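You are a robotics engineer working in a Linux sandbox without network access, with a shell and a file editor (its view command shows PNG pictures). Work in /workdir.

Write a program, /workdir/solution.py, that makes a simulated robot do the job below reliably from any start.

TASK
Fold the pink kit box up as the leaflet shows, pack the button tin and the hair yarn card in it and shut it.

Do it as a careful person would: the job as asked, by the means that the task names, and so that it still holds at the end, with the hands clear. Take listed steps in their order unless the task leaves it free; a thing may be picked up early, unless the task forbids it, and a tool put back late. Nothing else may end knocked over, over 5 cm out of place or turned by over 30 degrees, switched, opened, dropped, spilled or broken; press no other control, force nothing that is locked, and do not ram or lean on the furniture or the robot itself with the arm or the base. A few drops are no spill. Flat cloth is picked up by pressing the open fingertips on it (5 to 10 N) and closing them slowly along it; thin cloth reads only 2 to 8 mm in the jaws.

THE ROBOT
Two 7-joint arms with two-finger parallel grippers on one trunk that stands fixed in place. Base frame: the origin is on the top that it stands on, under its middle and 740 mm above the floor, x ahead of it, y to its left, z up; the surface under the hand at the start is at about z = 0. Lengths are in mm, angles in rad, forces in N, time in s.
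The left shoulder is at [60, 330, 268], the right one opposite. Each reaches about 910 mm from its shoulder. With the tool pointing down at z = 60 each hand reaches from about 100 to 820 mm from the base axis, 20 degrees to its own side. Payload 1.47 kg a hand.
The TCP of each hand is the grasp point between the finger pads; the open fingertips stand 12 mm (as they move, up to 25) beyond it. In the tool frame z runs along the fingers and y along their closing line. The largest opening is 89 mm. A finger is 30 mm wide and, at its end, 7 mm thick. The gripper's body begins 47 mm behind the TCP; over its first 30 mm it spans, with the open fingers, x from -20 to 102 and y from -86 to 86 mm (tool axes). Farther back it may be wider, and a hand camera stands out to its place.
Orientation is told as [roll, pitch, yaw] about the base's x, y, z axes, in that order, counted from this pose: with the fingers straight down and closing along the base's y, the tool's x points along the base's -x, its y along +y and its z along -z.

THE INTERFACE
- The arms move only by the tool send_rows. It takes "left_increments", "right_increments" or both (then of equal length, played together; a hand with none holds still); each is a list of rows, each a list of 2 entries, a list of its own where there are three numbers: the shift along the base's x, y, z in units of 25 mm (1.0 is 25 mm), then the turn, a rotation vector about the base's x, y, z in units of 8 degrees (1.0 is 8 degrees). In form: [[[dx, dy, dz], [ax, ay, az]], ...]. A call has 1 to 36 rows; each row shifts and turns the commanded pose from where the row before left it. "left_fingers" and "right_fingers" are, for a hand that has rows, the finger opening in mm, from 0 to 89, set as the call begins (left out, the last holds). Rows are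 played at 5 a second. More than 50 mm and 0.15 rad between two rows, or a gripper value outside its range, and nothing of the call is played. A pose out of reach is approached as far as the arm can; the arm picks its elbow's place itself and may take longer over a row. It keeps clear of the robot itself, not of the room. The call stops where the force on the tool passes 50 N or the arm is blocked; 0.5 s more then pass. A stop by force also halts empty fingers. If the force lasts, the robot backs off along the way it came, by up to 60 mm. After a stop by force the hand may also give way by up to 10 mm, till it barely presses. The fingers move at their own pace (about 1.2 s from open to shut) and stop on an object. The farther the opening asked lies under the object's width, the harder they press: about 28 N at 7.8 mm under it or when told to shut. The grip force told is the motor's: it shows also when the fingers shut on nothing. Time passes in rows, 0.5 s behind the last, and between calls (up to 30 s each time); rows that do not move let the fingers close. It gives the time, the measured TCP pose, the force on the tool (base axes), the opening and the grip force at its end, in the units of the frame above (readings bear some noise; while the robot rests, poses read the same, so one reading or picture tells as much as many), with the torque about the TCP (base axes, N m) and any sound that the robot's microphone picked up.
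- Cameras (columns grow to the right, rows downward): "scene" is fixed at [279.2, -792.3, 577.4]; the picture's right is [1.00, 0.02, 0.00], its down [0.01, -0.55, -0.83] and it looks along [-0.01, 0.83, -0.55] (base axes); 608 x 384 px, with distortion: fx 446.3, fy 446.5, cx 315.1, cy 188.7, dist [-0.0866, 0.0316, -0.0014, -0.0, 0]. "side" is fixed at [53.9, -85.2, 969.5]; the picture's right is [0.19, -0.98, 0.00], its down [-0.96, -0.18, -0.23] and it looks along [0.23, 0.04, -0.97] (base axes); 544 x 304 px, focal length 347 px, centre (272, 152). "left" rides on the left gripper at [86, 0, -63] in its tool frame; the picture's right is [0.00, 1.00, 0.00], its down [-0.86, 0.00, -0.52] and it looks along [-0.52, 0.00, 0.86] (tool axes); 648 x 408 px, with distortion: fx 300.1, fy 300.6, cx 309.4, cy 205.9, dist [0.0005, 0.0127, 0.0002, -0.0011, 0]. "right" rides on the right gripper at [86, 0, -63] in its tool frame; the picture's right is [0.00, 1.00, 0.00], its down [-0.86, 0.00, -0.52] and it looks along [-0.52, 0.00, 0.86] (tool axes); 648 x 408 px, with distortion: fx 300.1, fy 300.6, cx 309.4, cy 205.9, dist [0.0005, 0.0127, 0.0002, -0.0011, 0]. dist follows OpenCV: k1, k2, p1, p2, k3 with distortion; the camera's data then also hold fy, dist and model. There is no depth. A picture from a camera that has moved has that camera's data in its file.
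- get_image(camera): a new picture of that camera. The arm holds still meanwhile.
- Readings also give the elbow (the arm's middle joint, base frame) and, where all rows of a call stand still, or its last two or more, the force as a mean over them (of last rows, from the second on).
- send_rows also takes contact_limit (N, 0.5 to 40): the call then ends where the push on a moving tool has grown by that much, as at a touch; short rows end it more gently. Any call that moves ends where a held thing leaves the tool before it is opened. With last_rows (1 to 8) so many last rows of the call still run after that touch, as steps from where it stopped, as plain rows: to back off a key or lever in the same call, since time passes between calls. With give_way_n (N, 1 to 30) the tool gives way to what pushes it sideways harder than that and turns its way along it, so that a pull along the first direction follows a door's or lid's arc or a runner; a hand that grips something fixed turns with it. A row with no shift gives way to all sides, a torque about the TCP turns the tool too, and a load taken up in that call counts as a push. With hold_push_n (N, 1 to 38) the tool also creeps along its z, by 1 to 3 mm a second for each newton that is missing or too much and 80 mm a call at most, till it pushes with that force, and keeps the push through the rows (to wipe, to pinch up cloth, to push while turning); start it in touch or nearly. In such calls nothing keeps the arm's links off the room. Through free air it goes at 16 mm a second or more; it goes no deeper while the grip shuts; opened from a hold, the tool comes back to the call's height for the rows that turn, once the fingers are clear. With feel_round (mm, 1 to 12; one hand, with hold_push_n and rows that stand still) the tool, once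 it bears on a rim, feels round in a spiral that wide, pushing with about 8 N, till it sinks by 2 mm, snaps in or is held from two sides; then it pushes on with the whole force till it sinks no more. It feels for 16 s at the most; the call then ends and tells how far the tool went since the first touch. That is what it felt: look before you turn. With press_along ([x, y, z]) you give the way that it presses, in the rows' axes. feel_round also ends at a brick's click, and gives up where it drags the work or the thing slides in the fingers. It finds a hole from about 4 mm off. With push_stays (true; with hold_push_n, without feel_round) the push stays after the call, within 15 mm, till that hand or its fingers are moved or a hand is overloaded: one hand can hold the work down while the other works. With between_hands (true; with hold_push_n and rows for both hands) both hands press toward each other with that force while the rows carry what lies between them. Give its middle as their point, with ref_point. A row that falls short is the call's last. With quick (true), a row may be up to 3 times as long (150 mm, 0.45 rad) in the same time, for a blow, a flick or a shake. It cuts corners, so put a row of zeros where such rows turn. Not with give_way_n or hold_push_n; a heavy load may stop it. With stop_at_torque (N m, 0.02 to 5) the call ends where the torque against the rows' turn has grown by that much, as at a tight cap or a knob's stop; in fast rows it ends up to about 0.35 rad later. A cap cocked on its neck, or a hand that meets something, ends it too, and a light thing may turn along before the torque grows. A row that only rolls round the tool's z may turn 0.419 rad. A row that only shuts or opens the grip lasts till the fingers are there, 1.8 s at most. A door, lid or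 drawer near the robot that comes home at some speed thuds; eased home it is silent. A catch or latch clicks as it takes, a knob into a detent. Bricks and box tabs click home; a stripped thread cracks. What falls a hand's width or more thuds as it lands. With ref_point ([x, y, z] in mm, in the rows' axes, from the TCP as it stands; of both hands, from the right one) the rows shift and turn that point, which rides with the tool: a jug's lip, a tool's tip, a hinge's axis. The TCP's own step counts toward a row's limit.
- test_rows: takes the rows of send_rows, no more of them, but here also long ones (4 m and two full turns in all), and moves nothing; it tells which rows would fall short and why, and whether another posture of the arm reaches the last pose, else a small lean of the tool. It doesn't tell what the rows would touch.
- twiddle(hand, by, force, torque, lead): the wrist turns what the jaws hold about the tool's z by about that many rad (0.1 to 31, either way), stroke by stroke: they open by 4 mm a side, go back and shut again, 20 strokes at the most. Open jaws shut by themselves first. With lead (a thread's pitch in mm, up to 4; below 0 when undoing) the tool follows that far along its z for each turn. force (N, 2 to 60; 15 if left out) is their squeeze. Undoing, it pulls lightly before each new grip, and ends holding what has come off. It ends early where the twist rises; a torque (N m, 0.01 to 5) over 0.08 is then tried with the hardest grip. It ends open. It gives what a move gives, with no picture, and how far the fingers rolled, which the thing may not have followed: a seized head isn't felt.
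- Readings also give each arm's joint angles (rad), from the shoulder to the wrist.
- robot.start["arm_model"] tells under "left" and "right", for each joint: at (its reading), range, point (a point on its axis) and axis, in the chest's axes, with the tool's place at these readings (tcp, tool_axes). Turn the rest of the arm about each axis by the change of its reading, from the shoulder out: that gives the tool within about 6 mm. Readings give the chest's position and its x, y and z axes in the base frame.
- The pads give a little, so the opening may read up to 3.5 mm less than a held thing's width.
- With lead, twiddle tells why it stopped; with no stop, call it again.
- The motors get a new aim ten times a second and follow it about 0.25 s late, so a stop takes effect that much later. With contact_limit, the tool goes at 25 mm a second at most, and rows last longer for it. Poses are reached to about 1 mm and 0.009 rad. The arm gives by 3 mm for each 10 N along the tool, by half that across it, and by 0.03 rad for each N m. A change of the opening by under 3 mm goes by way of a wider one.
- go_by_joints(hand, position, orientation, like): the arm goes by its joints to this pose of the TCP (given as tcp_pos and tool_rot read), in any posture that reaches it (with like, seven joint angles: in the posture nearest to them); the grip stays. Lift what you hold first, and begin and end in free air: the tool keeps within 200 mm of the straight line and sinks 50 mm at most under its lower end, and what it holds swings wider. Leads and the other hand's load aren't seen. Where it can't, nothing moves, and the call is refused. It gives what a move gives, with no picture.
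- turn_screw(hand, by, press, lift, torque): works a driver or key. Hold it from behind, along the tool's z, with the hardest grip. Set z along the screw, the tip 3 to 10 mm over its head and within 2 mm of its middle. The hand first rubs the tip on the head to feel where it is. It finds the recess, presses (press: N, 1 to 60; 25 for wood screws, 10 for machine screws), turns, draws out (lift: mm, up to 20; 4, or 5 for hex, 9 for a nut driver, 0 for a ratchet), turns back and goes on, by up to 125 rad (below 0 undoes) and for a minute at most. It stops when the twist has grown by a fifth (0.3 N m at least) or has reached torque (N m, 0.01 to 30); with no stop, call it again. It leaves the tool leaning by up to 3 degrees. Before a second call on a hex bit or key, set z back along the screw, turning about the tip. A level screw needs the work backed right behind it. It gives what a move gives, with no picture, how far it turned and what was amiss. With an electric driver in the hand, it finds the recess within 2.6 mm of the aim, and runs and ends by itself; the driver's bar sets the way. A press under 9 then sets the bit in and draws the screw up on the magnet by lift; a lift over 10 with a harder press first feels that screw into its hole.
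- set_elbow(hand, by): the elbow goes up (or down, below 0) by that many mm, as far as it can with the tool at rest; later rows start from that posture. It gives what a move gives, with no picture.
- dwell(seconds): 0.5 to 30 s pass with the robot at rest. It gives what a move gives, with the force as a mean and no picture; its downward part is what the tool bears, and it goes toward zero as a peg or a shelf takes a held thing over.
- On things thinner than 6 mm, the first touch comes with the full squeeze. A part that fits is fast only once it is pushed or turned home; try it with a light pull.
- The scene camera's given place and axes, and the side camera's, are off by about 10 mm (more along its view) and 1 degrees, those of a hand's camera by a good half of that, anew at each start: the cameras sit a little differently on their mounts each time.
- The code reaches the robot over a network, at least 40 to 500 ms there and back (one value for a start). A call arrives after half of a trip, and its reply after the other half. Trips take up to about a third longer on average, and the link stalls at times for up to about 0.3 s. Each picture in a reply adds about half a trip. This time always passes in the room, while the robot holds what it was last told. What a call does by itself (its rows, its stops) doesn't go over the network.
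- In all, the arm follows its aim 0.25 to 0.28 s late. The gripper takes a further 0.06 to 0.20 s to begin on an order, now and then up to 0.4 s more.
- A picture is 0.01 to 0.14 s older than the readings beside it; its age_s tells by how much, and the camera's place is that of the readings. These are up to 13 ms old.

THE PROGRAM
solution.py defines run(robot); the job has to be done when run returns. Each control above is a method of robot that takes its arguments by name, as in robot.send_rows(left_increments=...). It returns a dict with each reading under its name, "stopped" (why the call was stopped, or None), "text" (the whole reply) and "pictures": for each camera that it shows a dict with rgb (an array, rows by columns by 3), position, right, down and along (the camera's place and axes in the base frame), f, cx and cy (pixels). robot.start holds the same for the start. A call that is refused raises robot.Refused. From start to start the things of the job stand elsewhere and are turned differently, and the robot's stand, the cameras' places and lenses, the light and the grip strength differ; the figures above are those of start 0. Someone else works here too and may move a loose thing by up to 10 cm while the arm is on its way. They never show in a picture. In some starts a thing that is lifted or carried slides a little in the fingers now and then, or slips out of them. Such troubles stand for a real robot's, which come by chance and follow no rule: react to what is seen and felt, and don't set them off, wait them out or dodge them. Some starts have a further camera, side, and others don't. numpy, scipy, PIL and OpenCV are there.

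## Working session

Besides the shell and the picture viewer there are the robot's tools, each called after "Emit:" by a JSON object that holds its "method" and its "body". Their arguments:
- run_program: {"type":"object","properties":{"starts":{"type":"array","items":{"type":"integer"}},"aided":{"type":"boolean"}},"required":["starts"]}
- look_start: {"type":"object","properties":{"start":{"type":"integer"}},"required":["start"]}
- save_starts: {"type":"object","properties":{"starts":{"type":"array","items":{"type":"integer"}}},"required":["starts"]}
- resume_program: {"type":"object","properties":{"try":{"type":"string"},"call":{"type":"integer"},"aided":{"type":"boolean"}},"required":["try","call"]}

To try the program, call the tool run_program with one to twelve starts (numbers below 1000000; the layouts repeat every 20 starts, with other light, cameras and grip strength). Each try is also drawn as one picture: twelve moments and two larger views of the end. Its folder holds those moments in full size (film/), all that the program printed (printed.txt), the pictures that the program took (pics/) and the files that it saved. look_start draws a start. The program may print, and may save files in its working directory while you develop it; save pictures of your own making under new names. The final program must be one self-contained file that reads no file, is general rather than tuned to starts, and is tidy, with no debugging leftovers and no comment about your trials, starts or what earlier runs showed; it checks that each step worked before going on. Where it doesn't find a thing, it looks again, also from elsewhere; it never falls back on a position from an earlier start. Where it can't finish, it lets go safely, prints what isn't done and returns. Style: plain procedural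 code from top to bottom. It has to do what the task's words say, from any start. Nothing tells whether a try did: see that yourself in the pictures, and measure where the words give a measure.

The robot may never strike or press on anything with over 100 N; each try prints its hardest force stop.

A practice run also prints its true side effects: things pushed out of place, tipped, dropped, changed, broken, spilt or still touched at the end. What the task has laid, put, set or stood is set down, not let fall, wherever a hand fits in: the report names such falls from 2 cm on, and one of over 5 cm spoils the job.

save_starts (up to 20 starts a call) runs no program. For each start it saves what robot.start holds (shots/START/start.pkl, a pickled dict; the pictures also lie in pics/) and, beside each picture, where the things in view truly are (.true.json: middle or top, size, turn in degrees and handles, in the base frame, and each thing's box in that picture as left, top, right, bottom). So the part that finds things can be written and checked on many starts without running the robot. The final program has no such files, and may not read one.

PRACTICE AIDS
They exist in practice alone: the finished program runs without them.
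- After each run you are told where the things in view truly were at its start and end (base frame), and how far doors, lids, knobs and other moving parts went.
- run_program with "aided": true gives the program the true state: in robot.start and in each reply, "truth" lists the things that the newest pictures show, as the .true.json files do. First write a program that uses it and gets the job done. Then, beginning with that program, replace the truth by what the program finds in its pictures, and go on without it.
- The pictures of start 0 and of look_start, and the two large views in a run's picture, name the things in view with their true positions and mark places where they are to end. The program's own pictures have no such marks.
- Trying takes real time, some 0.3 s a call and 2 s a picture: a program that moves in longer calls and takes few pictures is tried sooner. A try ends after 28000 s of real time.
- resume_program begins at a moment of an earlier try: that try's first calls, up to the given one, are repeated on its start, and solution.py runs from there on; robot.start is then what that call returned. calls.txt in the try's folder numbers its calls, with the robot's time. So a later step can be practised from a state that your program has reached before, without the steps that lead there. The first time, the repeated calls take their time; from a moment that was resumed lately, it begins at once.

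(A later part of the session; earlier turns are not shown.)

```bash
cd /workdir; cat dev/job.py | head -420
```

```text
# ---------------------------------------------------------------- Holding the box and moving it

# Places of the box at which both arms can work on it in easy postures.
TRAY_PLACE, FLAP_PLACE, PACK_PLACE = vec(294, -103, 0), vec(240, -5, 30), vec(335, -35, 10)
FAR_WING_PLACE, NEAR_WING_PLACE = vec(266, 20, 0), vec(292, 15, 0)


def bear_down(hand, newtons):
    """Presses down on what is just under the fingertips, and keeps pressing while the other hand works."""
    go(hand, shifted(measured(hand), -16 * UP), step=4, contact_limit=5, may_stop=True)
    nudge(hand, -UP * 0.25 * max(0.0, newtons - 4 - force(hand)[2]))
    press(hand, 0.8 * newtons)
    move(hand, S["aim"][hand], rest=3, hold_push_n=newtons, push_stays=True, press_along=[0, 0, -1])
    if force(hand)[2] < 0.5 * newtons:
        raise Setback("the box is not held down")
    S["holder"], S["held at"] = hand, tip(hand)


def hold(hand, point, facing, lean, newtons=30):
    """Pins the card to the table with shut fingers."""
    go_home(other(hand))
    pose = at((*point, 12), heading(facing, hand), lean)
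    hover(hand, pose, 70)
    lower(hand, pose)
    bear_down(hand, newtons)


def follow():
    """The box goes along with the holding finger where that gives way."""
    S["box"] = S["box"] + rz(S["box"][2]) @ ((tip(S["holder"]) - S["held at"]) * (1, 1, 0))


def attempt(action, *args):
    """Makes one attempt at an action, and takes the hands off the box whether it worked or not."""
    S["holder"] = "left"
    try:
        worked = action(*args) is not False
    except (Setback, S["robot"].Refused) as setback:
        print("Setback:", setback)
        worked = False
    for hand in (other(S["holder"]), S["holder"]):
        let_go(hand)
        rise(hand, 90)
        if "right" in (hand, S["holder"]):
            go_home(hand)
    return worked


def slide_box(target):
    """Slides the box over the table: by its front wall once that is locked, till then by its far side."""
    hand, point, facing, thickness = ("left", (0, 73.3, 39), (1, 0), 10) if S["locked"] else ("right", (76.6, 0, 16), (0, 1), 3)
    yaw = heading(facing, hand)
    go_home(other(hand))
    hover(hand, at(point, yaw), opening=45)
    confirm(hand)
    hover(hand, at(point, yaw), 62, 45)
    lower(hand, at(point, yaw, opening=45))
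    grip(hand, 7 if S["locked"] else 0)
    if abs(width(hand) - thickness) > 2.5:
        raise Setback("the wall is not in the fingers")
    go(hand, [at(point, yaw, opening=thickness, box=box) for box in np.linspace(S["box"], target, 5)], step=15, swing=4)
    S["box"] = target.copy()
    grip(hand, 45)


def bring_box(target):
    keep_clear()
    for _ in range(5):
        if np.linalg.norm((S["box"] - target) * (1, 1, 3)) < 16:
            return
        attempt(slide_box, target)
        inspect()
    raise Stuck("the box does not slide into reach")


# ---------------------------------------------------------------- Sides, wings and flap

def lift_edge(hand, hinge, out, angle, push=13.0):
    """Lifts a flat panel by the friction of a fingertip pushed against its cut edge."""
    press(hand, 5)
    if tip(hand, HEEL)[2] > 2:
        raise Setback("the finger has come down on something")
    for _ in range(14):
        felt = force(hand)
        if felt @ out > push - 1.5:
            break
        sink = np.clip((3.5 - felt[2]) * 0.2 + max(tip(hand, HEEL)[2] - 0.1, 0), -0.5, 1.5)
        nudge(hand, -out * np.clip((push - felt @ out) * 0.45, 0.7, 2.5) - UP * sink)
    for _ in range(40):
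        follow()
        arm = tip(hand, HEEL) - hinge
        now = np.arctan2(arm[2], arm @ out)
        if np.degrees(now) > angle:
            return
        radial = out * np.cos(now) + UP * np.sin(now)
        ahead = UP * np.cos(now + 0.07) - out * np.sin(now + 0.07)
        if force(hand) @ radial < 0.2 * push:
            break
        nudge(hand, 6 * ahead - radial * np.clip((push - force(hand) @ radial) * 0.3, -2, 2))
    raise Setback("the edge has slipped off the finger")


def bend_over(name, hand, hinge, length, angle, holding):
    """Lifts a panel a little, gets behind it, bends it well past upright and lets it spring back."""
    hinge, out = vec(*hinge, CARD / 2), vec(*PANELS[name][2], 0)
    yaw = heading(out, hand)

    def pose(r, z, lean=0):
        return at(hinge + out * r + UP * (z - CARD / 2), yaw, out[:2] * lean, offset=HEEL)

    hold(other(hand), *holding)
    hover(hand, pose(length + 6, 0))
    confirm(hand)
    hover(hand, pose(length + 6, 0), 30)
    lower(hand, pose(length + 6, 5 if S["folds"].get(name, 0) < 14 else 7))
    if S["folds"].get(name, 0) < 14:
        lift_edge(hand, hinge, out, 48)
        go(hand, pose(length + 14, 0.85 * length), step=12, rest=1)
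        follow()
        lower(hand, pose(length + 6, 7))
    radius = length - 8
    scoop = [pose(length * np.cos(a) + 1, 1.5 + length * np.sin(a) - lap) for a, lap in zip(np.radians([22, 35, 48, 62]), [12, 11, 10, 9])]
    go(hand, scoop + [pose(0, radius)], step=6, rest=1, contact_limit=15)
    for a in [*range(112, int(angle) - 12, 20), angle - 8, angle - 4, angle, angle]:
        follow()
        inward, z = polar((0, CARD / 2), radius, a, CARD / 2)
        go(hand, pose(-inward, z, 10), step=6, rest=2, contact_limit=35)
    S["folds"][name] = min(angle - 62, 90)
    S["folds"].update({ear: -36 for ear in EARS if PANELS[ear][0] == name})  # the flat panels push the ears outwards
    go(hand, [pose(-0.5 * radius, radius + 4, 10), pose(12, length + 18)], step=12)


def fold_upright(name, place, hand, hinge, length, angle, least, holding):
    """Folds a panel till it stays upright by itself, bending it further over each time that it falls short."""
    for _ in range(5):
        bring_box(S["box"] if place is None else place)
        attempt(bend_over, name, hand, hinge, length, angle, holding)
        inspect(name, over=(0, max(hinge[1], -200)))
        if S["folds"][name] >= least:
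            return
        if S["folds"][name] > least - 15:
            angle = min(angle + least + 2 - S["folds"][name], 169)
    raise Stuck(f"the {name} does not stay up")


def fold_sides():
    fold_upright("far side", None, "right", (76.6, 0), 47.4, 158, 87, ((-55, 0), (0.35, 1), (0, 3)))
    fold_upright("near side", TRAY_PLACE, "left", (-76.6, 0), 47.4, 158, 87, ((40, 0), (1, 0), (8, -25)))


def fold_wings_and_flap():
    fold_upright("far wing", FAR_WING_PLACE, "right", (71.9, -208), 38.4, 154, 88, ((-38, -208), (-1, 0), (-8, 25)))
    fold_upright("near wing", NEAR_WING_PLACE, "left", (-71.9, -208), 38.4, 154, 88, ((38, -208), (1, 0), (8, -25)))
    fold_upright("flap", FLAP_PLACE, "right", (0, -266.7), 37.8, 132, 58, ((0, -165), (-1, 0), (15, 18)))


# ---------------------------------------------------------------- Ears

EARS = {"far front ear": (1, 1), "near front ear": (-1, 1), "far back ear": (1, -1), "near back ear": (-1, -1)}


def bend_ear(hand, name, angle):
    """Sweeps an ear inwards from outside the box and bends it well past square."""
    sx, sy = EARS[name]
    yaw, a = heading((-1, 0), hand), np.radians(angle)

    def pose(inward, outward, z=14, lean=0):
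        return at((sx * (76.6 - inward), sy * (73.3 + outward), z), yaw, (lean, 0))

    sweep = {"near front ear": [(-52, 24, 11, 12), (-36, 34, 11), (10, 36, 18), (35, 22, 21)],
             "near back ear": [(-60, 25, 14, 20), (-30, 36, 14, 18), (0, 36, 20, 16), (35, 22, 23, 10)],
             }.get(name, [(-53, 26, 11), (10, 36, 18), (35, 22, 21)])
    hover(hand, pose(*sweep[0]), 60)
    lower(hand, pose(*sweep[0]))
    for goal in sweep[1:] + [(46, -10), (44, -34), (36 * np.sin(a) + 19, 36 * np.cos(a) - 6)]:
        follow()
        go(hand, pose(*goal), step=5, rest=2, contact_limit=10)
    go(hand, [pose(52, -44), pose(52, -44, 75)], step=15)
    S["folds"][name] = 86


def square_side(hand, sx):
    """Pushes a side back upright; bending the ears over presses it outwards."""
    yaw = heading((-1, 0), hand)

    def pose(x, z=30):
        return at((sx * (x + 15), -20, z), yaw)

    hover(hand, pose(100), 60)
    lower(hand, pose(100))
    follow()
    go(hand, pose(76), step=6, rest=2)
    go(hand, [pose(95), pose(95, 75)], step=15)


def bend_front_ears(names):
    hold("right", (0, -56), (-1, 0), (15, -20))
    hover("left", at((0, 130, 0), heading((-1, 0), "left")))
    confirm("left")
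    for name in names:
        bend_ear("left", name, 159)


def bend_back_ears(names):
    hold("left", (0, 135), (-1, 0), (0, 10))
    hover("right", at((60, -100, 0), heading((-1, 0), "right")))
    confirm("right")
    for name, sx in (("far back ear", 1), ("near back ear", -1)):
        if name in names:
            bend_ear("right", name, 159)
        square_side("right", sx)


def open_ears():
    """Measures the sides and the ears, and tells which ears are not folded in yet."""
    inspect("far side", "near side", over=(10, 0))
    angles = {name: ear_angle(S["view"], name) for name in EARS}
    S["folds"].update({name: angle or 0 for name, angle in angles.items()})
    return [name for name in EARS if S["folds"][name] < 70]


def fold_ears():
    names = list(EARS)
    for _ in range(4):
        bring_box(TRAY_PLACE)
        if any("front" in name for name in names):
            attempt(bend_front_ears, [name for name in names if "front" in name])
            inspect("far side", "near side", over=(10, 0))
        attempt(bend_back_ears, names)
        names = open_ears()
        if not names and min(S["folds"]["far side"], S["folds"]["near side"]) > 87:
            return
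    raise Stuck("the ears do not stay folded in")


# ---------------------------------------------------------------- Front wall and inner wall

def raise_front_wall():
    """Lifts the front wall together with the inner wall, and bends it upright against the ears."""
    yaw = heading((0, 1), "left")

    def pose(y, z):
        return at((15, y, z), yaw, offset=HEEL)

    hover("left", pose(181, 0))
    confirm("left")
    hover("left", pose(181, 0), 30)
    lower("left", pose(181, 5))
    lift_edge("left", vec(0, 127, CARD / 2), vec(0, 1, 0), 56, 14)
    go("left", pose(188, 44), step=12, rest=1)
    follow()
    lower("left", pose(180, 5))
    for a, radius, lap in zip(np.radians([9, 18, 28, 40, 52, 65, 90, 105]), [95, 93, 92, 91, 90, 90, 90, 90], [12, 12, 12, 13, 16, 20, 27, 27]):
        go("left", pose(76.7 + radius * np.cos(a), 1.5 + radius * np.sin(a) - lap), step=6, rest=1)
    go("left", pose(125, 75), step=15)


def roll_inner_wall():
    """One finger backs the front wall while the other rolls the inner wall over the ears and down inside."""
    yaw = heading((1, 0), "left")

    def pose(y, z, lean, opening):
        return at((36, y, z), yaw, (18, lean), opening, (0, -opening / 2))

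    go("left", [at((20, 190, 80), heading((0, 1), "left")), pose(190, 60, 33, 50)], opening=50)
    follow()
    def close_in(opening, z, lean):
        for _ in range(2):
            if go("left", pose(78.5, z, lean, max(opening, 12)), opening=opening, step=6, rest=1, may_stop=True):
                return

    go("left", [pose(180, 38, 33, 50), pose(79.5, 38, 33, 50), pose(79.5, 26, 33, 50)], step=6, rest=1)
    for stage in ((42, 22, 30), (36, 19, 25), (31, 18, 19), (26, 17, 14), (21, 17, 9), (16, 17, 4), (12, 17, 0)):
        close_in(*stage)
    for z, lean in ((19, 5), (22, 10), (25, 10)):  # lifts the tabs where they scrape on the floor short of their slots
        if width("left") > 17.5:
            close_in(0, z, lean)
    close_in(12, 17, 0)
    rise("right", 75)
    S["holder"] = "left"
    grip("left", 0)
    grip("left", 7)
    if not 6 < width("left") < 13:
        raise Setback("the inner wall is not pinched against the front wall")


def press_tabs():
    """Presses the rolled wall flat; tells how many of its tabs have clicked into their slots."""
    S["box"] = S["box"] + rz(S["box"][2]) @ (0, tip("left")[1] - 73.3, 0)
    yaw = heading((0, 1), "right")
    way = [((-90, -30, 100), heading((-1, 0), "right")), ((-90, -30, 100), yaw), ((-60, 71, 75), yaw), ((-45, 71, 62), yaw), ((-45, 71, 58), yaw)]
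    go("right", [at(point, facing, (-18, 0)) for point, facing in way], step=20)
    clicks = 0
    for _ in range(16):
        nudge("right", -2.5 * UP)
        clicks += S["last"]["text"].count("click")
        if force("right")[2] > 35:
            break
    nudge("right", 25 * UP)
    grip("left", 50)
    return clicks


def make_front_wall():
    hold("right", (0, -15), (-1, 0), (12, -12))
    if S["folds"].get("front wall", 0) < 25:
        raise_front_wall()
    roll_inner_wall()
    return press_tabs() >= 2


def lock_front_wall():
    for _ in range(6):
        bring_box(TRAY_PLACE)
        clicked = attempt(make_front_wall)
        if clicked:
            S["folds"].update({"front wall": 90, "wall top": 82, "inner wall": 97})
            inspect("front wall", over=(0, 0))
        else:
            inspect("front wall", "wall top", "inner wall", over=(0, 0))
        S["locked"] = clicked and S["folds"]["front wall"] > 84
        if S["locked"]:
            return
    raise Stuck("the inner wall does not lock")


# ---------------------------------------------------------------- Back wall and lid

BACK_HINGE, LID_HINGE = (-76.7, 1.5), (-76.7, 48.5)


def hold_front(point, lean, newtons):
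    """Holds the box down by the top of its front wall; the point is where the finger's inner corner goes."""
    yaw = heading((0, 1), "left")
    go_home("right")
    hover("left", at(point, yaw, lean, offset=HEEL), 130)
    confirm("left")
    hover("left", at(point, yaw, lean, offset=HEEL), 85)
    lower("left", at(point, yaw, lean, offset=HEEL))
    bear_down("left", newtons)


def behind_lid(y, z, lean=-30):
    return at((-15, y, z), heading((0, 1), "right"), (5, lean), offset=TOE)


def bend_back_wall():
    """Lifts the lid by its flap, gets behind it and bends the back wall upright; it springs back half open."""
    yaw, flap = heading((1, 0), "right"), S["folds"]["flap"]

    def pose(angle, opening):
        return at((-15, *polar(polar(BACK_HINGE, 190.5, angle), 16, angle + flap)), yaw, (-5, angle + flap - 90), opening)

    hold_front((33, 66, 62), (30, 10), 22)
    hover("right", pose(0, 40), opening=40)
    confirm("right")
    hover("right", pose(0, 40), 48, 40)
    lower("right", pose(0, 40))
    grip("right", 0)
    if not 1 < width("right") < 6:
        raise Setback("the flap is not in the fingers")
    go("right", [pose(angle, 3) for angle in [*range(6, 55, 6), *range(48, 23, -6)]], step=15, swing=4)
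    grip("right", 40)
    S["folds"]["back wall"] = 20
    rise("right", 150)
    go_home("right", behind_lid(0, 0)[3])
    follow()
    go("right", [behind_lid(-275, 150, -10), behind_lid(-275, 20), behind_lid(-250, 20)], opening=0, step=20)
    arc = ((14, 172), (24, 168), (35, 164), (50, 160), (65, 160), (80, 162), (88, 164), (96, 166))
    go("right", [behind_lid(*polar(BACK_HINGE, radius, angle, 1.5)) for angle, radius in arc], step=12, rest=2)
    go("right", [behind_lid(*polar(BACK_HINGE, 160, angle, 8)) for angle in (80, 65, 50, 35, 25)] + [behind_lid(-265, 70)], step=10)
    S["folds"]["back wall"] = 37


def raise_back_wall():
    for _ in range(3):
        bring_box(FLAP_PLACE)
        attempt(bend_back_wall)
        inspect("back wall")
        if S["folds"]["back wall"] > 28:
            return
    raise Stuck("the back wall does not come up")


def push_lid_down():
    """Swings the lid over, tucks the flap in with one finger while the other holds the lid, and presses the lid home."""
    def on_lid(wall, lid, behind=1.5, radius=113):
        return behind_lid(*polar(polar(BACK_HINGE, 47, wall), radius, wall + lid, behind))

    def astride(lid, radius, tilt, opening=34):
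        point = (-22, *polar(LID_HINGE, radius, 90 + lid, 1.5))
        return at(point, heading((-1, 0), "right"), (-3, lid - 90 + tilt), opening, (0, -opening / 2))

    def ease(pose, *stages):
        for stage in stages:
            follow()
            go("right", pose(*stage), step=8, rest=2)
            if np.linalg.norm(force("right")) > 8:
                raise Setback("the lid does not go down")

    hold_front((45, 71.5, 62), (25, 20), 22)
    go_home("right", behind_lid(0, 0)[3])
    wall, lid = S["folds"]["back wall"], min(S["folds"].get("lid", 0), 57)
    edge = polar(polar(BACK_HINGE, 47, wall), 143, wall + lid, 25)
    way_in = [behind_lid(edge[0], edge[1] + 70, -10), behind_lid(*edge, -15), on_lid(wall, lid, 25)]
    go("right", way_in, opening=0, step=20)
    go("right", [on_lid(angle, lid) for angle in np.linspace(wall, 90, 5)], step=12, rest=2)
    ease(on_lid, *[(90, angle) for angle in (8, 20, 32, 39, 42, 45, 48, 52, 57) if angle > lid])
    ease(astride, (57, 124, 0, 0))
    grip("right", 34)
    ease(astride, (57, 123, 0), (57, 123, 40), (60, 109, 40), (68, 108, 40), (73, 108, 40), (77.5, 108, 40))
    ease(astride, (77.5, 124, 40), (79, 124, -5), (85, 124, -5), (89, 124, -5), (91.5, 124, -5))
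    nudge("right", 21 * UP, step=1.5)
    S["folds"].update({"back wall": 87, "lid": 91, "flap": 89})


def shut_lid():
    for _ in range(4):
```

```bash
cd /workdir; sed -n 418,620p dev/job.py
```

```text
def shut_lid():
    for _ in range(4):
        bring_box(PACK_PLACE)
        attempt(push_lid_down)
        S["last"] = S["robot"].dwell(seconds=5)
        inspect("back wall", "lid", over=(-60, -40), aslant=True)
        if S["folds"]["back wall"] + S["folds"]["lid"] > 175:
            return
    raise Stuck("the lid does not stay shut")


# ---------------------------------------------------------------- The tin and the yarn card

BREADTH = {TIN: 49, YARN: 40}
RADIUS = {TIN: 25, YARN: 47}
IN_BOX = {YARN: ((22, -2), 90), TIN: ((-33, -2), 0)}  # where each lies, and the hand's yaw then

# The room that the box and the fingers round it need, before and after the front wall is locked.
LID_ROOM = [(150, -190), (150, -225), (25, -345)]
FLAT_ROOM, TRAY_ROOM = both([(35, 215), (145, 125), (162, 0)] + LID_ROOM), both([(85, 100), (85, -124)] + LID_ROOM)


def hand_for(place):
    return "left" if np.linalg.norm(place[:2] - SHOULDER["left"]) < 630 else "right"


def grasp_yaw(yaw, hand):
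    """Of the two yaws that lay the fingers along a line, the one that turns the camera towards the robot or inwards."""
    way = np.sign(MID_YAW[hand])
    return way * max((way * yaw + 22) % 180 - 22, -18)


def take(hand, name):
    """Picks a thing up across its breadth; gives the height of the fingertips over its underside."""
    place, opening = S["things"][name], BREADTH[name] + 26
    go_home(other(hand))
    for height in (120, 70):
        yaw = grasp_yaw(place[2], hand)
        hover(hand, at((*place[:2], 0), yaw, box=ORIGIN), height, opening)
        seen = spot(name, picture(hand), place)
        if seen is None or np.linalg.norm(seen[:2] - place[:2]) > 25:
            raise Setback(f"the {name} is not where it was seen")
        place = S["things"][name] = seen
    floor = CARD * in_tray(place)
    hover(hand, at((*place[:2], 0), yaw, box=ORIGIN), 55 if floor else 35, opening)
    lower(hand, at((*place[:2], 5 + floor), yaw, opening=BREADTH[name], box=ORIGIN))
    grip(hand, 0)
    if width(hand) < 12:
        raise Setback(f"the {name} is not in the fingers")
    return tip(hand)[2] - floor


def set_down(name, point, yaw, clearance):
    """Carries a thing just over what is in the way and lowers it till it stands; takes it back if the place is not free."""
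    hand = hand_for(S["things"][name])
    over_foot = take(hand, name)
    picked, held = measured(hand), width(hand)
    S["fallen"].add(name)
    for goal in (at((*point, over_foot), grasp_yaw(yaw, hand), opening=held, box=ORIGIN), picked):
        above, lifted = shifted(goal, clearance * UP), measured(hand)
        lifted[2] = above[2]
        corner = (lifted + above) / 2
        corner[:2] = (lifted[0], above[1]) if above[1] > lifted[1] else (above[0], lifted[1])  # round the raised lid
        go(hand, [lifted, corner, above], step=20, swing=6, rest=2, may_stop=True)
        if width(hand) > held - 6:
            go(hand, shifted(measured(hand), -UP * (clearance + 10)), step=4, contact_limit=4, may_stop=True)
        S["things"][name] = measured(hand)[[0, 1, 3]]
        if width(hand) < held - 6:
            raise Setback(f"the {name} has slipped out")
        if measured(hand)[2] < goal[2] + 15:
            break
    grip(hand, held + 14)
    S["fallen"].remove(name)


def in_tray(place):
    return S["locked"] and (abs(to_box((*place[:2], 0))) < 75).all()


def gap_to(mask):
    """For each cell of the table, how far it is from the cells of a mask."""
    return cv2.distanceTransform((~mask).astype(np.uint8), cv2.DIST_L2, 5) * CELL


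def work_area():
    """The cells of the table that the rest of the folding needs."""
    rims = [(TRAY_ROOM, box) for box in (S["box"], TRAY_PLACE, FAR_WING_PLACE, NEAR_WING_PLACE, FLAP_PLACE, PACK_PLACE)]
    if not S["locked"]:
        rims += [(FLAT_ROOM, box) for box in np.linspace(S["box"], TRAY_PLACE, 6)]
    needed = (TABLE[..., 1] < -70).astype(np.uint8)
    for rim, box in rims:
        corners = to_base([(*corner, 0) for corner in rim], box)
        cv2.fillPoly(needed, [np.round((corners[:, 1::-1] - TABLE[0, 0, ::-1]) / CELL).astype(np.int32)], 1)
    return needed > 0


def free_place(name, views):
    """A place for a thing, in reach, beside the work, and with room for the hand between all else that stands there."""
    work, place = work_area(), S["things"][name]
    gaps = {thing: np.linalg.norm(TABLE - where[:2], axis=2) - RADIUS[thing] for thing, where in S["things"].items()}
    bare = np.max([plan(view, view["wood"], 0) > 0.5 for view in views] + [gap < 20 for gap in gaps.values()], 0)
    cluttered = cv2.morphologyEx((~bare & (gap_to(work) > 10)).astype(np.uint8), cv2.MORPH_OPEN, np.ones((3, 3))) > 0
    lacks = [RADIUS[name] + 28 - gap_to(work), RADIUS[name] + 14 - gaps[TIN if name == YARN else YARN]]
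    lacks += [(105 - gap_to(cluttered)) / 2, np.linalg.norm(TABLE - SHOULDER[hand_for(place)], axis=2) - 680]
    cost = np.maximum(lacks, 0).sum(0) + gaps[name] / 50
    return TABLE[np.unravel_index(cost.argmin(), cost.shape)]


def put_aside(name):
    """Sets a thing down where the folding cannot reach it, if it lies in the way."""
    for _ in range(5):
        place = find(name)
        if np.linalg.norm(TABLE[work_area()] - place[:2], axis=1).min() > RADIUS[name] + 10:
            return
        attempt(set_down, name, free_place(name, [look_down(450, 90, 230), look_down(470, -100, 230)]), 0, 26)
    raise Stuck(f"there is no room to put the {name} aside")


def clear_table():
    find(TIN)
    for name in (YARN, TIN):
        put_aside(name)
    inspect()


def keep_clear():
    """Puts a thing aside again if the last look at the box shows that it has been moved."""
    for name, place in list(S["things"].items()):
        seen = spot(name, S["view"], place)
        if seen is not None and not in_tray(seen) and np.linalg.norm(seen[:2] - place[:2]) > 20:
            S["things"][name] = seen
            put_aside(name)
            inspect()


def is_packed(name, place):
    """Whether a thing lies on the box's floor, clear of where the lid's wings and flap come down."""
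    ends = [place[:2] + rz(place[2])[:2, :2] @ (x, y) for x in (-42, 42) for y in (-20, 20)] if name == YARN else [place[:2]]
    reach = abs(to_box([(*end, 0) for end in ends])[:, :2] - (0, -3)) + 25 * (name == TIN)
    return (reach < (68, 65)).all()


def pack(name):
    """Sets a thing down in the box; one that has fallen into it is taken up and set down properly."""
    point, yaw = IN_BOX[name]
    for tries in range(6):
        if is_packed(name, find(name)) and (name not in S["fallen"] or tries > 3):
            return
        attempt(set_down, name, to_base((*point, 0))[:2], S["box"][2] + yaw, 58)
        inspect()
    raise Stuck(f"the {name} is not in the box")


def pack_both():
    bring_box(PACK_PLACE)
    attempt(hold_front, (0, 63, 62), (0, 0), 38)  # seats the tabs at their full depth after all the sliding
    inspect()
    for name in (YARN, TIN, YARN):
        pack(name)


# ---------------------------------------------------------------- The job

STEPS = (
    ("find the blank", calibrate),
    ("clear the table", clear_table),
    ("fold the sides", fold_sides),
    ("fold the ears", fold_ears),
    ("lock the front wall", lock_front_wall),
    ("fold the wings and the flap", fold_wings_and_flap),
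    ("raise the back wall", raise_back_wall),
    ("pack the tin and the yarn card", pack_both),
    ("shut the lid", shut_lid),
)


def begin(robot):
    S.update(robot=robot, last=robot.start, box=vec(0, 0, 0), folds={}, things={}, fallen=set(), holder="left", locked=False)
    S["mount"] = {hand: np.zeros(6) for hand in HANDS}
    S["aim"] = {hand: measured(hand) for hand in HANDS}


def run(robot):
    begin(robot)
    for k, (_, step) in enumerate(STEPS):
        try:
            step()
        except (Setback, Stuck, robot.Refused) as trouble:
            print(f"Stopped: {trouble}. Not done: {', '.join(words for words, _ in STEPS[k:])}.")
            break
    else:
        print("The box is folded, packed and shut.")
    for hand in HANDS:
        let_go(hand)
        go_home(hand)
```

```bash
cd /workdir; cat dev/see.py dev/look.py
```

```text
# ---------------------------------------------------------------- Seeing the box

def mirrored(points):
    return [(-x, y) for x, y in points[::-1]]


def both(points):
    return points + mirrored(points)


# The blank lying flat: for each panel its parent, a point of its crease, the way out from the crease, its outline.
PANELS = {
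    "base": (None, (0, 0), (0, 1), both([(76.6, -76.7), (76.6, 76.7)])),
    "front wall": ("base", (0, 76.7), (0, 1), both([(78, 76.7), (78, 123.6)])),
    "wall top": ("front wall", (0, 123.6), (0, 1), both([(74.5, 123.6), (74.5, 130.5)])),
    "inner wall": ("wall top", (0, 130.5), (0, 1), both([(74.3, 130.5), (71, 174.5), (61, 174.5), (58, 177), (27.5, 177), (25, 174.5)])),
    "back wall": ("base", (0, -76.7), (0, -1), both([(76.5, -123.7), (76.5, -76.7)])),
    "lid": ("back wall", (0, -123.7), (0, -1), both([(71.9, -266.7), (71.9, -123.7)])),
    "flap": ("lid", (0, -266.7), (0, -1), both([(55, -304.5), (66, -266.7)])),
}
for end, sign, flip in (("far", 1, list), ("near", -1, mirrored)):
    PANELS[end + " side"] = ("base", (76.6 * sign, 0), (sign, 0), flip([(76.6, -73.3), (124, -73.3), (124, 73.3), (76.6, 73.3)]))
    PANELS[end + " front ear"] = (end + " side", (0, 73.3), (0, 1), flip([(81, 73.3), (122.2, 73.3), (122.2, 113), (112.6, 132), (81, 132)]))
    PANELS[end + " back ear"] = (end + " side", (0, -73.3), (0, -1), flip([(79.5, -127.2), (112.5, -127.2), (121.7, -108), (121.7, -73.3), (79.5, -73.3)]))
    PANELS[end + " wing"] = ("lid", (71.9 * sign, 0), (sign, 0), flip([(71.9, -259), (110.5, -244), (110.5, -172), (103.5, -158), (96.5, -146.5), (85.5, -135.5), (78.5, -131.5), (71.9, -130)]))
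CARD = 3.0


def placed(box, folds):
    """Rotation and shift that take each panel from the flat blank to its place in the base frame."""
    frames = {None: (rz(box[2]), vec(box[0], box[1], 0))}
    for name, (parent, crease, out, _) in PANELS.items():
        R, t = frames[parent]
        if folds.get(name):
            bend, crease = turn(np.cross((*out, 0), UP) * folds[name]), vec(*crease, CARD / 2)
            R, t = R @ bend, t + R @ (crease - bend @ crease)
        frames[name] = R, t
    return frames


def eye(view, mounts=None):
    """Place and axes of a view's camera, with the error of its mount taken out."""
    mount = (mounts or S["mount"])[view["hand"]]
    R = np.array([view["right"], view["down"], view["along"]], float)
    return view["position"] + mount[:3] @ R, turn(mount[3:]) @ R


def project(view, points, mounts=None):
    place, R = eye(view, mounts)
    p = (points - place) @ R.T
    x, y = (np.clip(p[..., k] / np.maximum(p[..., 2], 5), -2, 2) for k in (0, 1))
    k1, k2, p1, p2, k3 = view.get("dist", np.zeros(5))
    r = np.minimum(x * x + y * y, 2.2)
    gain = 1 + r * (k1 + r * (k2 + r * k3))
    u = x * gain + 2 * p1 * x * y + p2 * (r + 2 * x * x)
    v = y * gain + 2 * p2 * x * y + p1 * (r + 2 * y * y)
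    return np.stack([view["f"] * u + view["cx"], view.get("fy", view["f"]) * v + view["cy"]], -1)


def sample(image, pixels):
    """Values of an image at pixels, and 0 outside it."""
    flat = pixels.reshape(-1, 2)
    return map_coordinates(image, [flat[:, 1], flat[:, 0]], order=1, cval=0).reshape(pixels.shape[:-1])


def tinted(view):
    """Adds maps of how pink, how orange and how grey each pixel is, and of bare table, judged against the wood."""
    smooth = cv2.GaussianBlur(view["rgb"].astype(np.float32), (0, 0), 0.8)
    logs = np.log(smooth + 3)
    tint = logs[..., [0, 2]] - logs[..., 1:2]
    wood = vec(0.22, -0.36)
    for _ in range(4):
        alike = (abs(tint - wood) < (0.1, 0.14)).all(-1)
        wood = np.median(tint[alike], 0) if alike.sum() > 500 else wood
    red, blue = np.moveaxis(tint - wood, -1, 0)
    rosy, blue = 2.74 * red + 1.52 * blue, blue / 0.35
    free = smooth.max(-1) > 0.36 * np.percentile(smooth.max(-1), 70)  # the black fingers fill the picture's lower part
    free[:int(view["cy"]) + 15] = True
    view["pink"] = (np.clip(np.minimum(rosy, blue), 0, 1) * free).astype(np.float32)
    view["wood"] = ((abs(blue) < 0.38) & (rosy < 0.8) & (rosy > -0.4) & free).astype(np.float32)
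    view["not pink"] = free - view["pink"]
    view["orange"] = ((blue < -0.9) & (red > 0.25)).astype(np.float32)
    view["grey"] = ((blue > 0.4) & (rosy < 0.45) & free).astype(np.float32)
    return view


def faces(view, box, folds):
    """For each panel: its name, the corners of its face towards the camera on the flat blank, and its frame."""
    frames, camera = placed(box, folds), eye(view)[0]
    for name, (_, _, _, corners) in PANELS.items():
        R, t = frames[name]
        yield name, np.array([(*c, CARD * ((camera - t) @ R[:, 2] > CARD / 2)) for c in corners]), R, t


def cover(view, box, folds):
    """The pixels of a view that the card would cover."""
    mask = np.zeros(view["pink"].shape, np.uint8)
    for _, corners, R, t in faces(view, box, folds):
        ring = np.linspace(corners, np.roll(corners, -1, 0), 5, axis=1).reshape(-1, 3)
        cv2.fillPoly(mask, [np.round(project(view, ring @ R.T + t)).astype(np.int32)], 1)
    return mask.astype(np.float32)


def outline(view, box, folds):
    """Points along the card's silhouette: their panels, their places on the flat blank, pixels and outward normals."""
    names, points, spots = [], [], []
    for name, corners, R, t in faces(view, box, folds):
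        for a, b in zip(corners, np.roll(corners, -1, 0)):
            length = np.linalg.norm(b - a)
            along = (b - a) / length
            row = a + along * np.arange(4 + (length - 8) % 4 / 2, length - 3.9, 4)[:, None]
            names += [name] * len(row)
            points.append(row)
            spots.append((row[:, None] + np.array([ORIGIN, along, (along[1], -along[0], 0)])) @ R.T + t)
    pixels, ahead, outside = np.moveaxis(project(view, np.concatenate(spots)), 1, 0)
    normals = (ahead - pixels)[:, ::-1] * (1, -1)
    normals *= np.sign(((outside - pixels) * normals).sum(1))[:, None] / (np.linalg.norm(normals, axis=1)[:, None] + 1e-9)
    mask = cover(view, box, folds)
    keep = (sample(mask, pixels - 3 * normals) > 0.9) & (sample(np.ones_like(mask), pixels + 8 * normals) > 0)
    for away in (2.5, 5, 8, 12):
        keep &= sample(mask, pixels + away * normals) < 0.1
    return np.array(names)[keep], np.concatenate(points)[keep], pixels[keep], normals[keep]


def match(view, box, folds, span):
    """Looks across the silhouette, within a span of pixels, for where pink gives way to the table."""
    names, points, pixels, normals = outline(view, box, folds)
    steps = np.arange(-span - 8, span + 8.1, 0.5)
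    across = pixels[:, None] + normals[:, None] * steps[:, None]
    pink, wood = sample(view["pink"], across), sample(view["wood"], across)
    k = np.arange(16, len(steps) - 16)
    crossing = (pink[:, k] >= 0.5) & (pink[:, k + 1] < 0.5) & (pink[:, k - 5] > 0.7) & (wood[:, k + 8] + wood[:, k + 14] > 0.9)
    best = k[np.where(crossing, abs(steps[k]), 1e3).argmin(1)]
    rows, found = np.arange(len(best)), crossing.any(1)
    before, after = pink[rows, best], pink[rows, best + 1]
    edge = pixels + normals * (steps[best] + 0.5 * (before - 0.5) / np.maximum(before - after, 1e-3))[:, None]
    middle = len(steps) // 2
    wrong = ~found & ((wood[:, middle - 8] > 0.5) | (pink[:, middle + 10] > 0.7))
    return names[found], points[found], edge[found], normals[found], wrong.sum()


def fit(views, box, folds, loose=(), calibrate=False, spans=(20, 10, 5, 3, 3)):
    """Fits the box's place, the loose creases and, to calibrate, the camera mounts to the silhouettes."""
    hands = sorted({v["hand"] for v in views}) if calibrate else []
    x = np.concatenate([box, [0], [folds.get(n, 0) for n in loose], *[S["mount"][h] for h in hands]])
    spread = np.concatenate([[200, 200, 60, 0.5], [30] * len(loose), *[[6, 6, 6, 0.7, 0.7, 0.7]] * len(hands)])
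    prior = x * (np.arange(len(x)) < 4 + len(loose))

    def unpack(x):
        mounts = {**S["mount"], **dict(zip(hands, x[4 + len(loose):].reshape(-1, 6)))}
        return x[:3], {**folds, **dict(zip(loose, x[4:]))}, mounts

    def misfit(x):
        box, folds, mounts = unpack(x)
        frames, gaps = placed(box, folds), []
        for view, (names, points, edge, normals, _) in zip(views, matches):
            R, t = (np.array([frames[n][k] for n in names]).reshape(-1, *shape) for k, shape in enumerate(((3, 3), (3,))))
            gaps.append(((edge - project(view, np.einsum("nij,nj->ni", R, points) + t, mounts)) * normals).sum(1) - x[3])
        return np.concatenate(gaps)

    for span in spans:
        box, bent, S["mount"] = unpack(x)
        matches = [match(view, box, bent, span) for view in views]
        gaps = misfit(x)
        J = np.array([(gaps - misfit(x + 0.01 * e)) / 0.01 for e in np.eye(len(x))]).T
        step = np.zeros(len(x))
        for _ in range(6):
            weight = 1 / (1 + ((gaps - J @ step) / (0.25 * span)) ** 2) ** 2
            normal = (J.T * weight) @ J + np.diag(spread ** -2.0)
            step = np.linalg.solve(normal, (J.T * weight) @ gaps + (prior - x) / spread ** 2)
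        x = x + step
        x[4:4 + len(loose)] = np.clip(x[4:4 + len(loose)], -4, 93)  # a panel rests between flat and square
    box, bent, S["mount"] = unpack(x)
    good = (abs(misfit(x)) < 1.8).sum()
    doubt = np.sqrt(np.diag(np.linalg.inv(normal)))
    return {"box": box, "folds": bent, "agree": good / max(1, len(gaps) + sum(m[4] for m in matches)), "points": good,
            "doubt": max(doubt[0], doubt[1], 2 * doubt[2])}


def search(views, around, distance, angle):
    """The place of the box, near a given one, at which the card best covers the pink of the views."""
    cell, level = 6, 20
    low = vec(around[0] - distance - 420, around[1] - distance - 420, 0)
    side = 2 * (distance + 420) // cell + 1
    room = np.moveaxis(np.mgrid[:side, :side, :11], 0, -1) * (cell, cell, level) + low
    votes = sum(sample(cv2.GaussianBlur(v["pink"] - v["wood"], (0, 0), 3), project(v, room)) for v in views)
    frames, inside, plan = placed(ORIGIN, S["folds"]), [], np.zeros((81, 81), np.uint8)
    for name, (_, _, _, corners) in PANELS.items():
        R, t = frames[name]
        corners = np.array([(*c, CARD) for c in corners]) @ R.T + t
        inside += [corners.mean(0) + k * (corners - corners.mean(0)) for k in (0.4, 0.8)]
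        cv2.fillPoly(plan, [np.round(corners[:, 1::-1] / 10 + 40).astype(np.int32)], 1)
    gap = cv2.distanceTransform(1 - plan, cv2.DIST_L2, 3)
    outside = np.argwhere(((gap > 2) & (gap < 3.5))[..., None]) * 10 - (400, 400, 0)
    shifts = np.mgrid[-distance:distance + 1:2 * cell, -distance:distance + 1:2 * cell, :1].reshape(3, -1).T + (*around[:2], 0)
    best = []
    for yaw in around[2] + np.arange(-angle, angle + 1, 5):
        score = 0
        for sign, points in ((1, np.concatenate(inside)), (-1, outside)):
            index = np.round((shifts[:, None] + points @ rz(yaw).T - low) / (cell, cell, level)).astype(int)
            score = score + sign * votes[index[..., 0], index[..., 1], index[..., 2].clip(0, 10)].mean(1)
        best.append((score.max(), *shifts[score.argmax(), :2], yaw))
    return vec(*max(best)[1:])


def likely_folds(view, box, loose):
    """The folds as they are expected and, if others cover the pink of a view better, the best of those."""
    def score(folds):
        return (cover(view, box, folds) * (view["pink"] - view["not pink"])).sum()

    trials = [{**S["folds"], **dict(zip(loose, angles))} for angles in product(range(0, 101, 10), repeat=len(loose))]
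    best = max(trials, key=score)
    return [S["folds"], best] if score(best) > score(S["folds"]) + 150 else [S["folds"]]


def ear_angle(view, name):
    """The angle at which the cut top edge of an ear shows, as a line that is not pink."""
    sx, sy = np.sign(PANELS[name][3][0])
    strips = np.array([[(sx * 122, sy * y, CARD / 2 + aside) for y in range(84, 109)] for aside in (-4.5, 0, 4.5)])
    angles, scores = np.arange(-30, 131), []
    for angle in angles:
        R, t = placed(S["box"], {**S["folds"], name: angle})[name]
        one, edge, another = sample(np.maximum(view["pink"], view["wood"]), project(view, strips @ R.T + t)).mean(1)
        scores.append(min(one, another) - edge)
    return float(angles[np.argmax(scores)]) if max(scores) > 0.2 else None


# ---------------------------------------------------------------- Seeing the tin and the yarn card

TIN, YARN = "button tin", "hair yarn card"
# How each looks: its tint, the height of what is seen, the ranges of its length and breadth, how well it fills them.
LOOKS = {TIN: ("grey", 19, (40, 60), (38, 56), 0.72), YARN: ("orange", 11, (50, 90), (16, 62), 0.75)}
CELL = 2
TABLE = np.moveaxis(np.mgrid[130:701:CELL, -440:321:CELL], 0, -1).astype(float)


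def plan(view, image, height):
    """A map of a view, laid out on a level plane over the table."""
    return sample(image, project(view, np.dstack([TABLE, np.full(TABLE.shape[:2], height)])))


def spot(name, view, near):
    """The place (x, y, yaw of the long side) of the tin or the yarn card in a view, or None."""
    tint, height, lengths, breadths, least_fill = LOOKS[name]
    mask = cv2.morphologyEx((plan(view, view[tint], height) > 0.5).astype(np.uint8), cv2.MORPH_OPEN, np.ones((5, 5)))
    count, labels = cv2.connectedComponents(mask)
    places = []
    for k in range(1, count):
        points = TABLE[labels == k]
        middle, (length, breadth), yaw = cv2.minAreaRect(points.astype(np.float32))
        if length < breadth:
            length, breadth, yaw = breadth, length, yaw + 90
        sized = lengths[0] < length < lengths[1] and breadths[0] < breadth < breadths[1]
        if sized and len(points) * CELL ** 2 > least_fill * length * breadth:
            places.append(vec(*middle, yaw * (name == YARN)))
    return min(places, key=lambda place: np.linalg.norm(place[:2] - near[:2]), default=None)


# ---------------------------------------------------------------- Looking

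def picture(hand):
    return tinted({**S["robot"].get_image(camera=hand)["pictures"][hand], "hand": hand})


def look_down(x, y, height=190, aslant=False):
    """A picture with a point of the table near its middle: from straight above, or aslant if asked or far out."""
    pose = at((0, y, height), 0, (0 if aslant else np.interp(x, (330, 430), (31, 0)), 0), box=ORIGIN)
    camera, along = pose[:3] + axes(pose) @ (86, 0, -63), axes(pose) @ (-0.38, 0, 0.92)
    pose[0] = max(250, pose[0] + x - camera[0] + along[0] * camera[2] / along[2])
    arm = (pose[:3] - axes(pose) @ (0, 0, 150))[:2] - SHOULDER["left"]
    pose[:2] -= arm * max(0, 1 - 610 / np.linalg.norm(arm))
    with suppress(Setback):
        hover("left", pose, height)
    return picture("left")


def sure(seen, least=0.75):
    return seen["agree"] > least and seen["doubt"] < 1.0 and seen["points"] > 40


def calibrate():
    """Finds the blank, and from views of it all round how each hand's camera really sits on its mount."""
    go_home("left")
    for half_turn in (0, 180, 0):
        go_home("right")
        views = [look_down(240, 20, 230), look_down(240, -150, 230)]
        box = search(views, vec(270, -70, half_turn), 204, 90)
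        middle = np.clip(to_base((0, -50, 0), box), (290, -100, 135), (330, 0, 135))
        for hand, yaws in (("left", (0, 90, 180, 270)), ("right", (-35, -100, -190, -280))):
            for yaw in yaws:
                go(hand, at(middle + rz(yaw) @ (-50, 0, 0), yaw, box=ORIGIN), rest=2)
                views.append(picture(hand))
            go_home(hand)
        S["mount"] = {hand: np.zeros(6) for hand in HANDS}
        seen = fit(views, box, {}, calibrate=True, spans=(24, 16, 10, 5, 3, 3))
        if sure(seen) and all(fit([view], seen["box"], {}, spans=(3,))["agree"] > 0.6 for view in views):
            S["box"] = seen["box"]
            return
    raise Stuck("the blank is not found")


def inspect(*loose, over=(0, -30), aslant=False):
    """Looks down on the box and measures its place and the given creases; looks from elsewhere if it has to."""
    go_home("right")
    views = []
    for shift, height, least in (((0, 0), 190, 0.75), ((40, -70), 250, 0.75), ((40, 90), 250, 0.7), ((90, 0), 250, 0.65), ((0, 0), 220, 0.6)):
        views.append(look_down(*(to_base((*over, 0))[:2] + shift), height, aslant=aslant))
        box = S["box"]
        for _ in range(2):
            fits = [fit(views[-1:], box, folds, loose) for folds in likely_folds(views[-1], box, loose)]
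            seen = max(fits, key=lambda f: f["agree"] * f["points"])
            if sure(seen, least):
                S.update(box=seen["box"], folds=seen["folds"], view=views[-1])
                return
            box = search(views[-2:], S["box"], 132, 45)
    raise Stuck("the box is not seen as it should be")


def confirm(hand):
    """Checks from close by, with the hand that is about to touch it, that the box is still in its place."""
    seen = fit([picture(hand)], S["box"], S["folds"], spans=(12, 6, 3, 3))
    if seen["agree"] < 0.6 or np.linalg.norm(seen["box"] - S["box"]) > 12:
        raise Setback("the box is not where it was seen")
    if sure(seen):
        S["box"] = seen["box"]


def find(name):
    """Looks for the tin or the yarn card, first where it was last seen."""
    go_home("right")
    last = S["things"].get(name)
    for x, y in ([] if last is None else [last[:2]]) + [(480, 40), (480, -150), (480, 170), (330, -100), (330, 100), (400, -280)]:
        place = spot(name, look_down(x, y, 230), vec(x, y))
        if place is not None:
            S["things"][name] = place
            return place
    raise Stuck(f"the {name} is not found")
```

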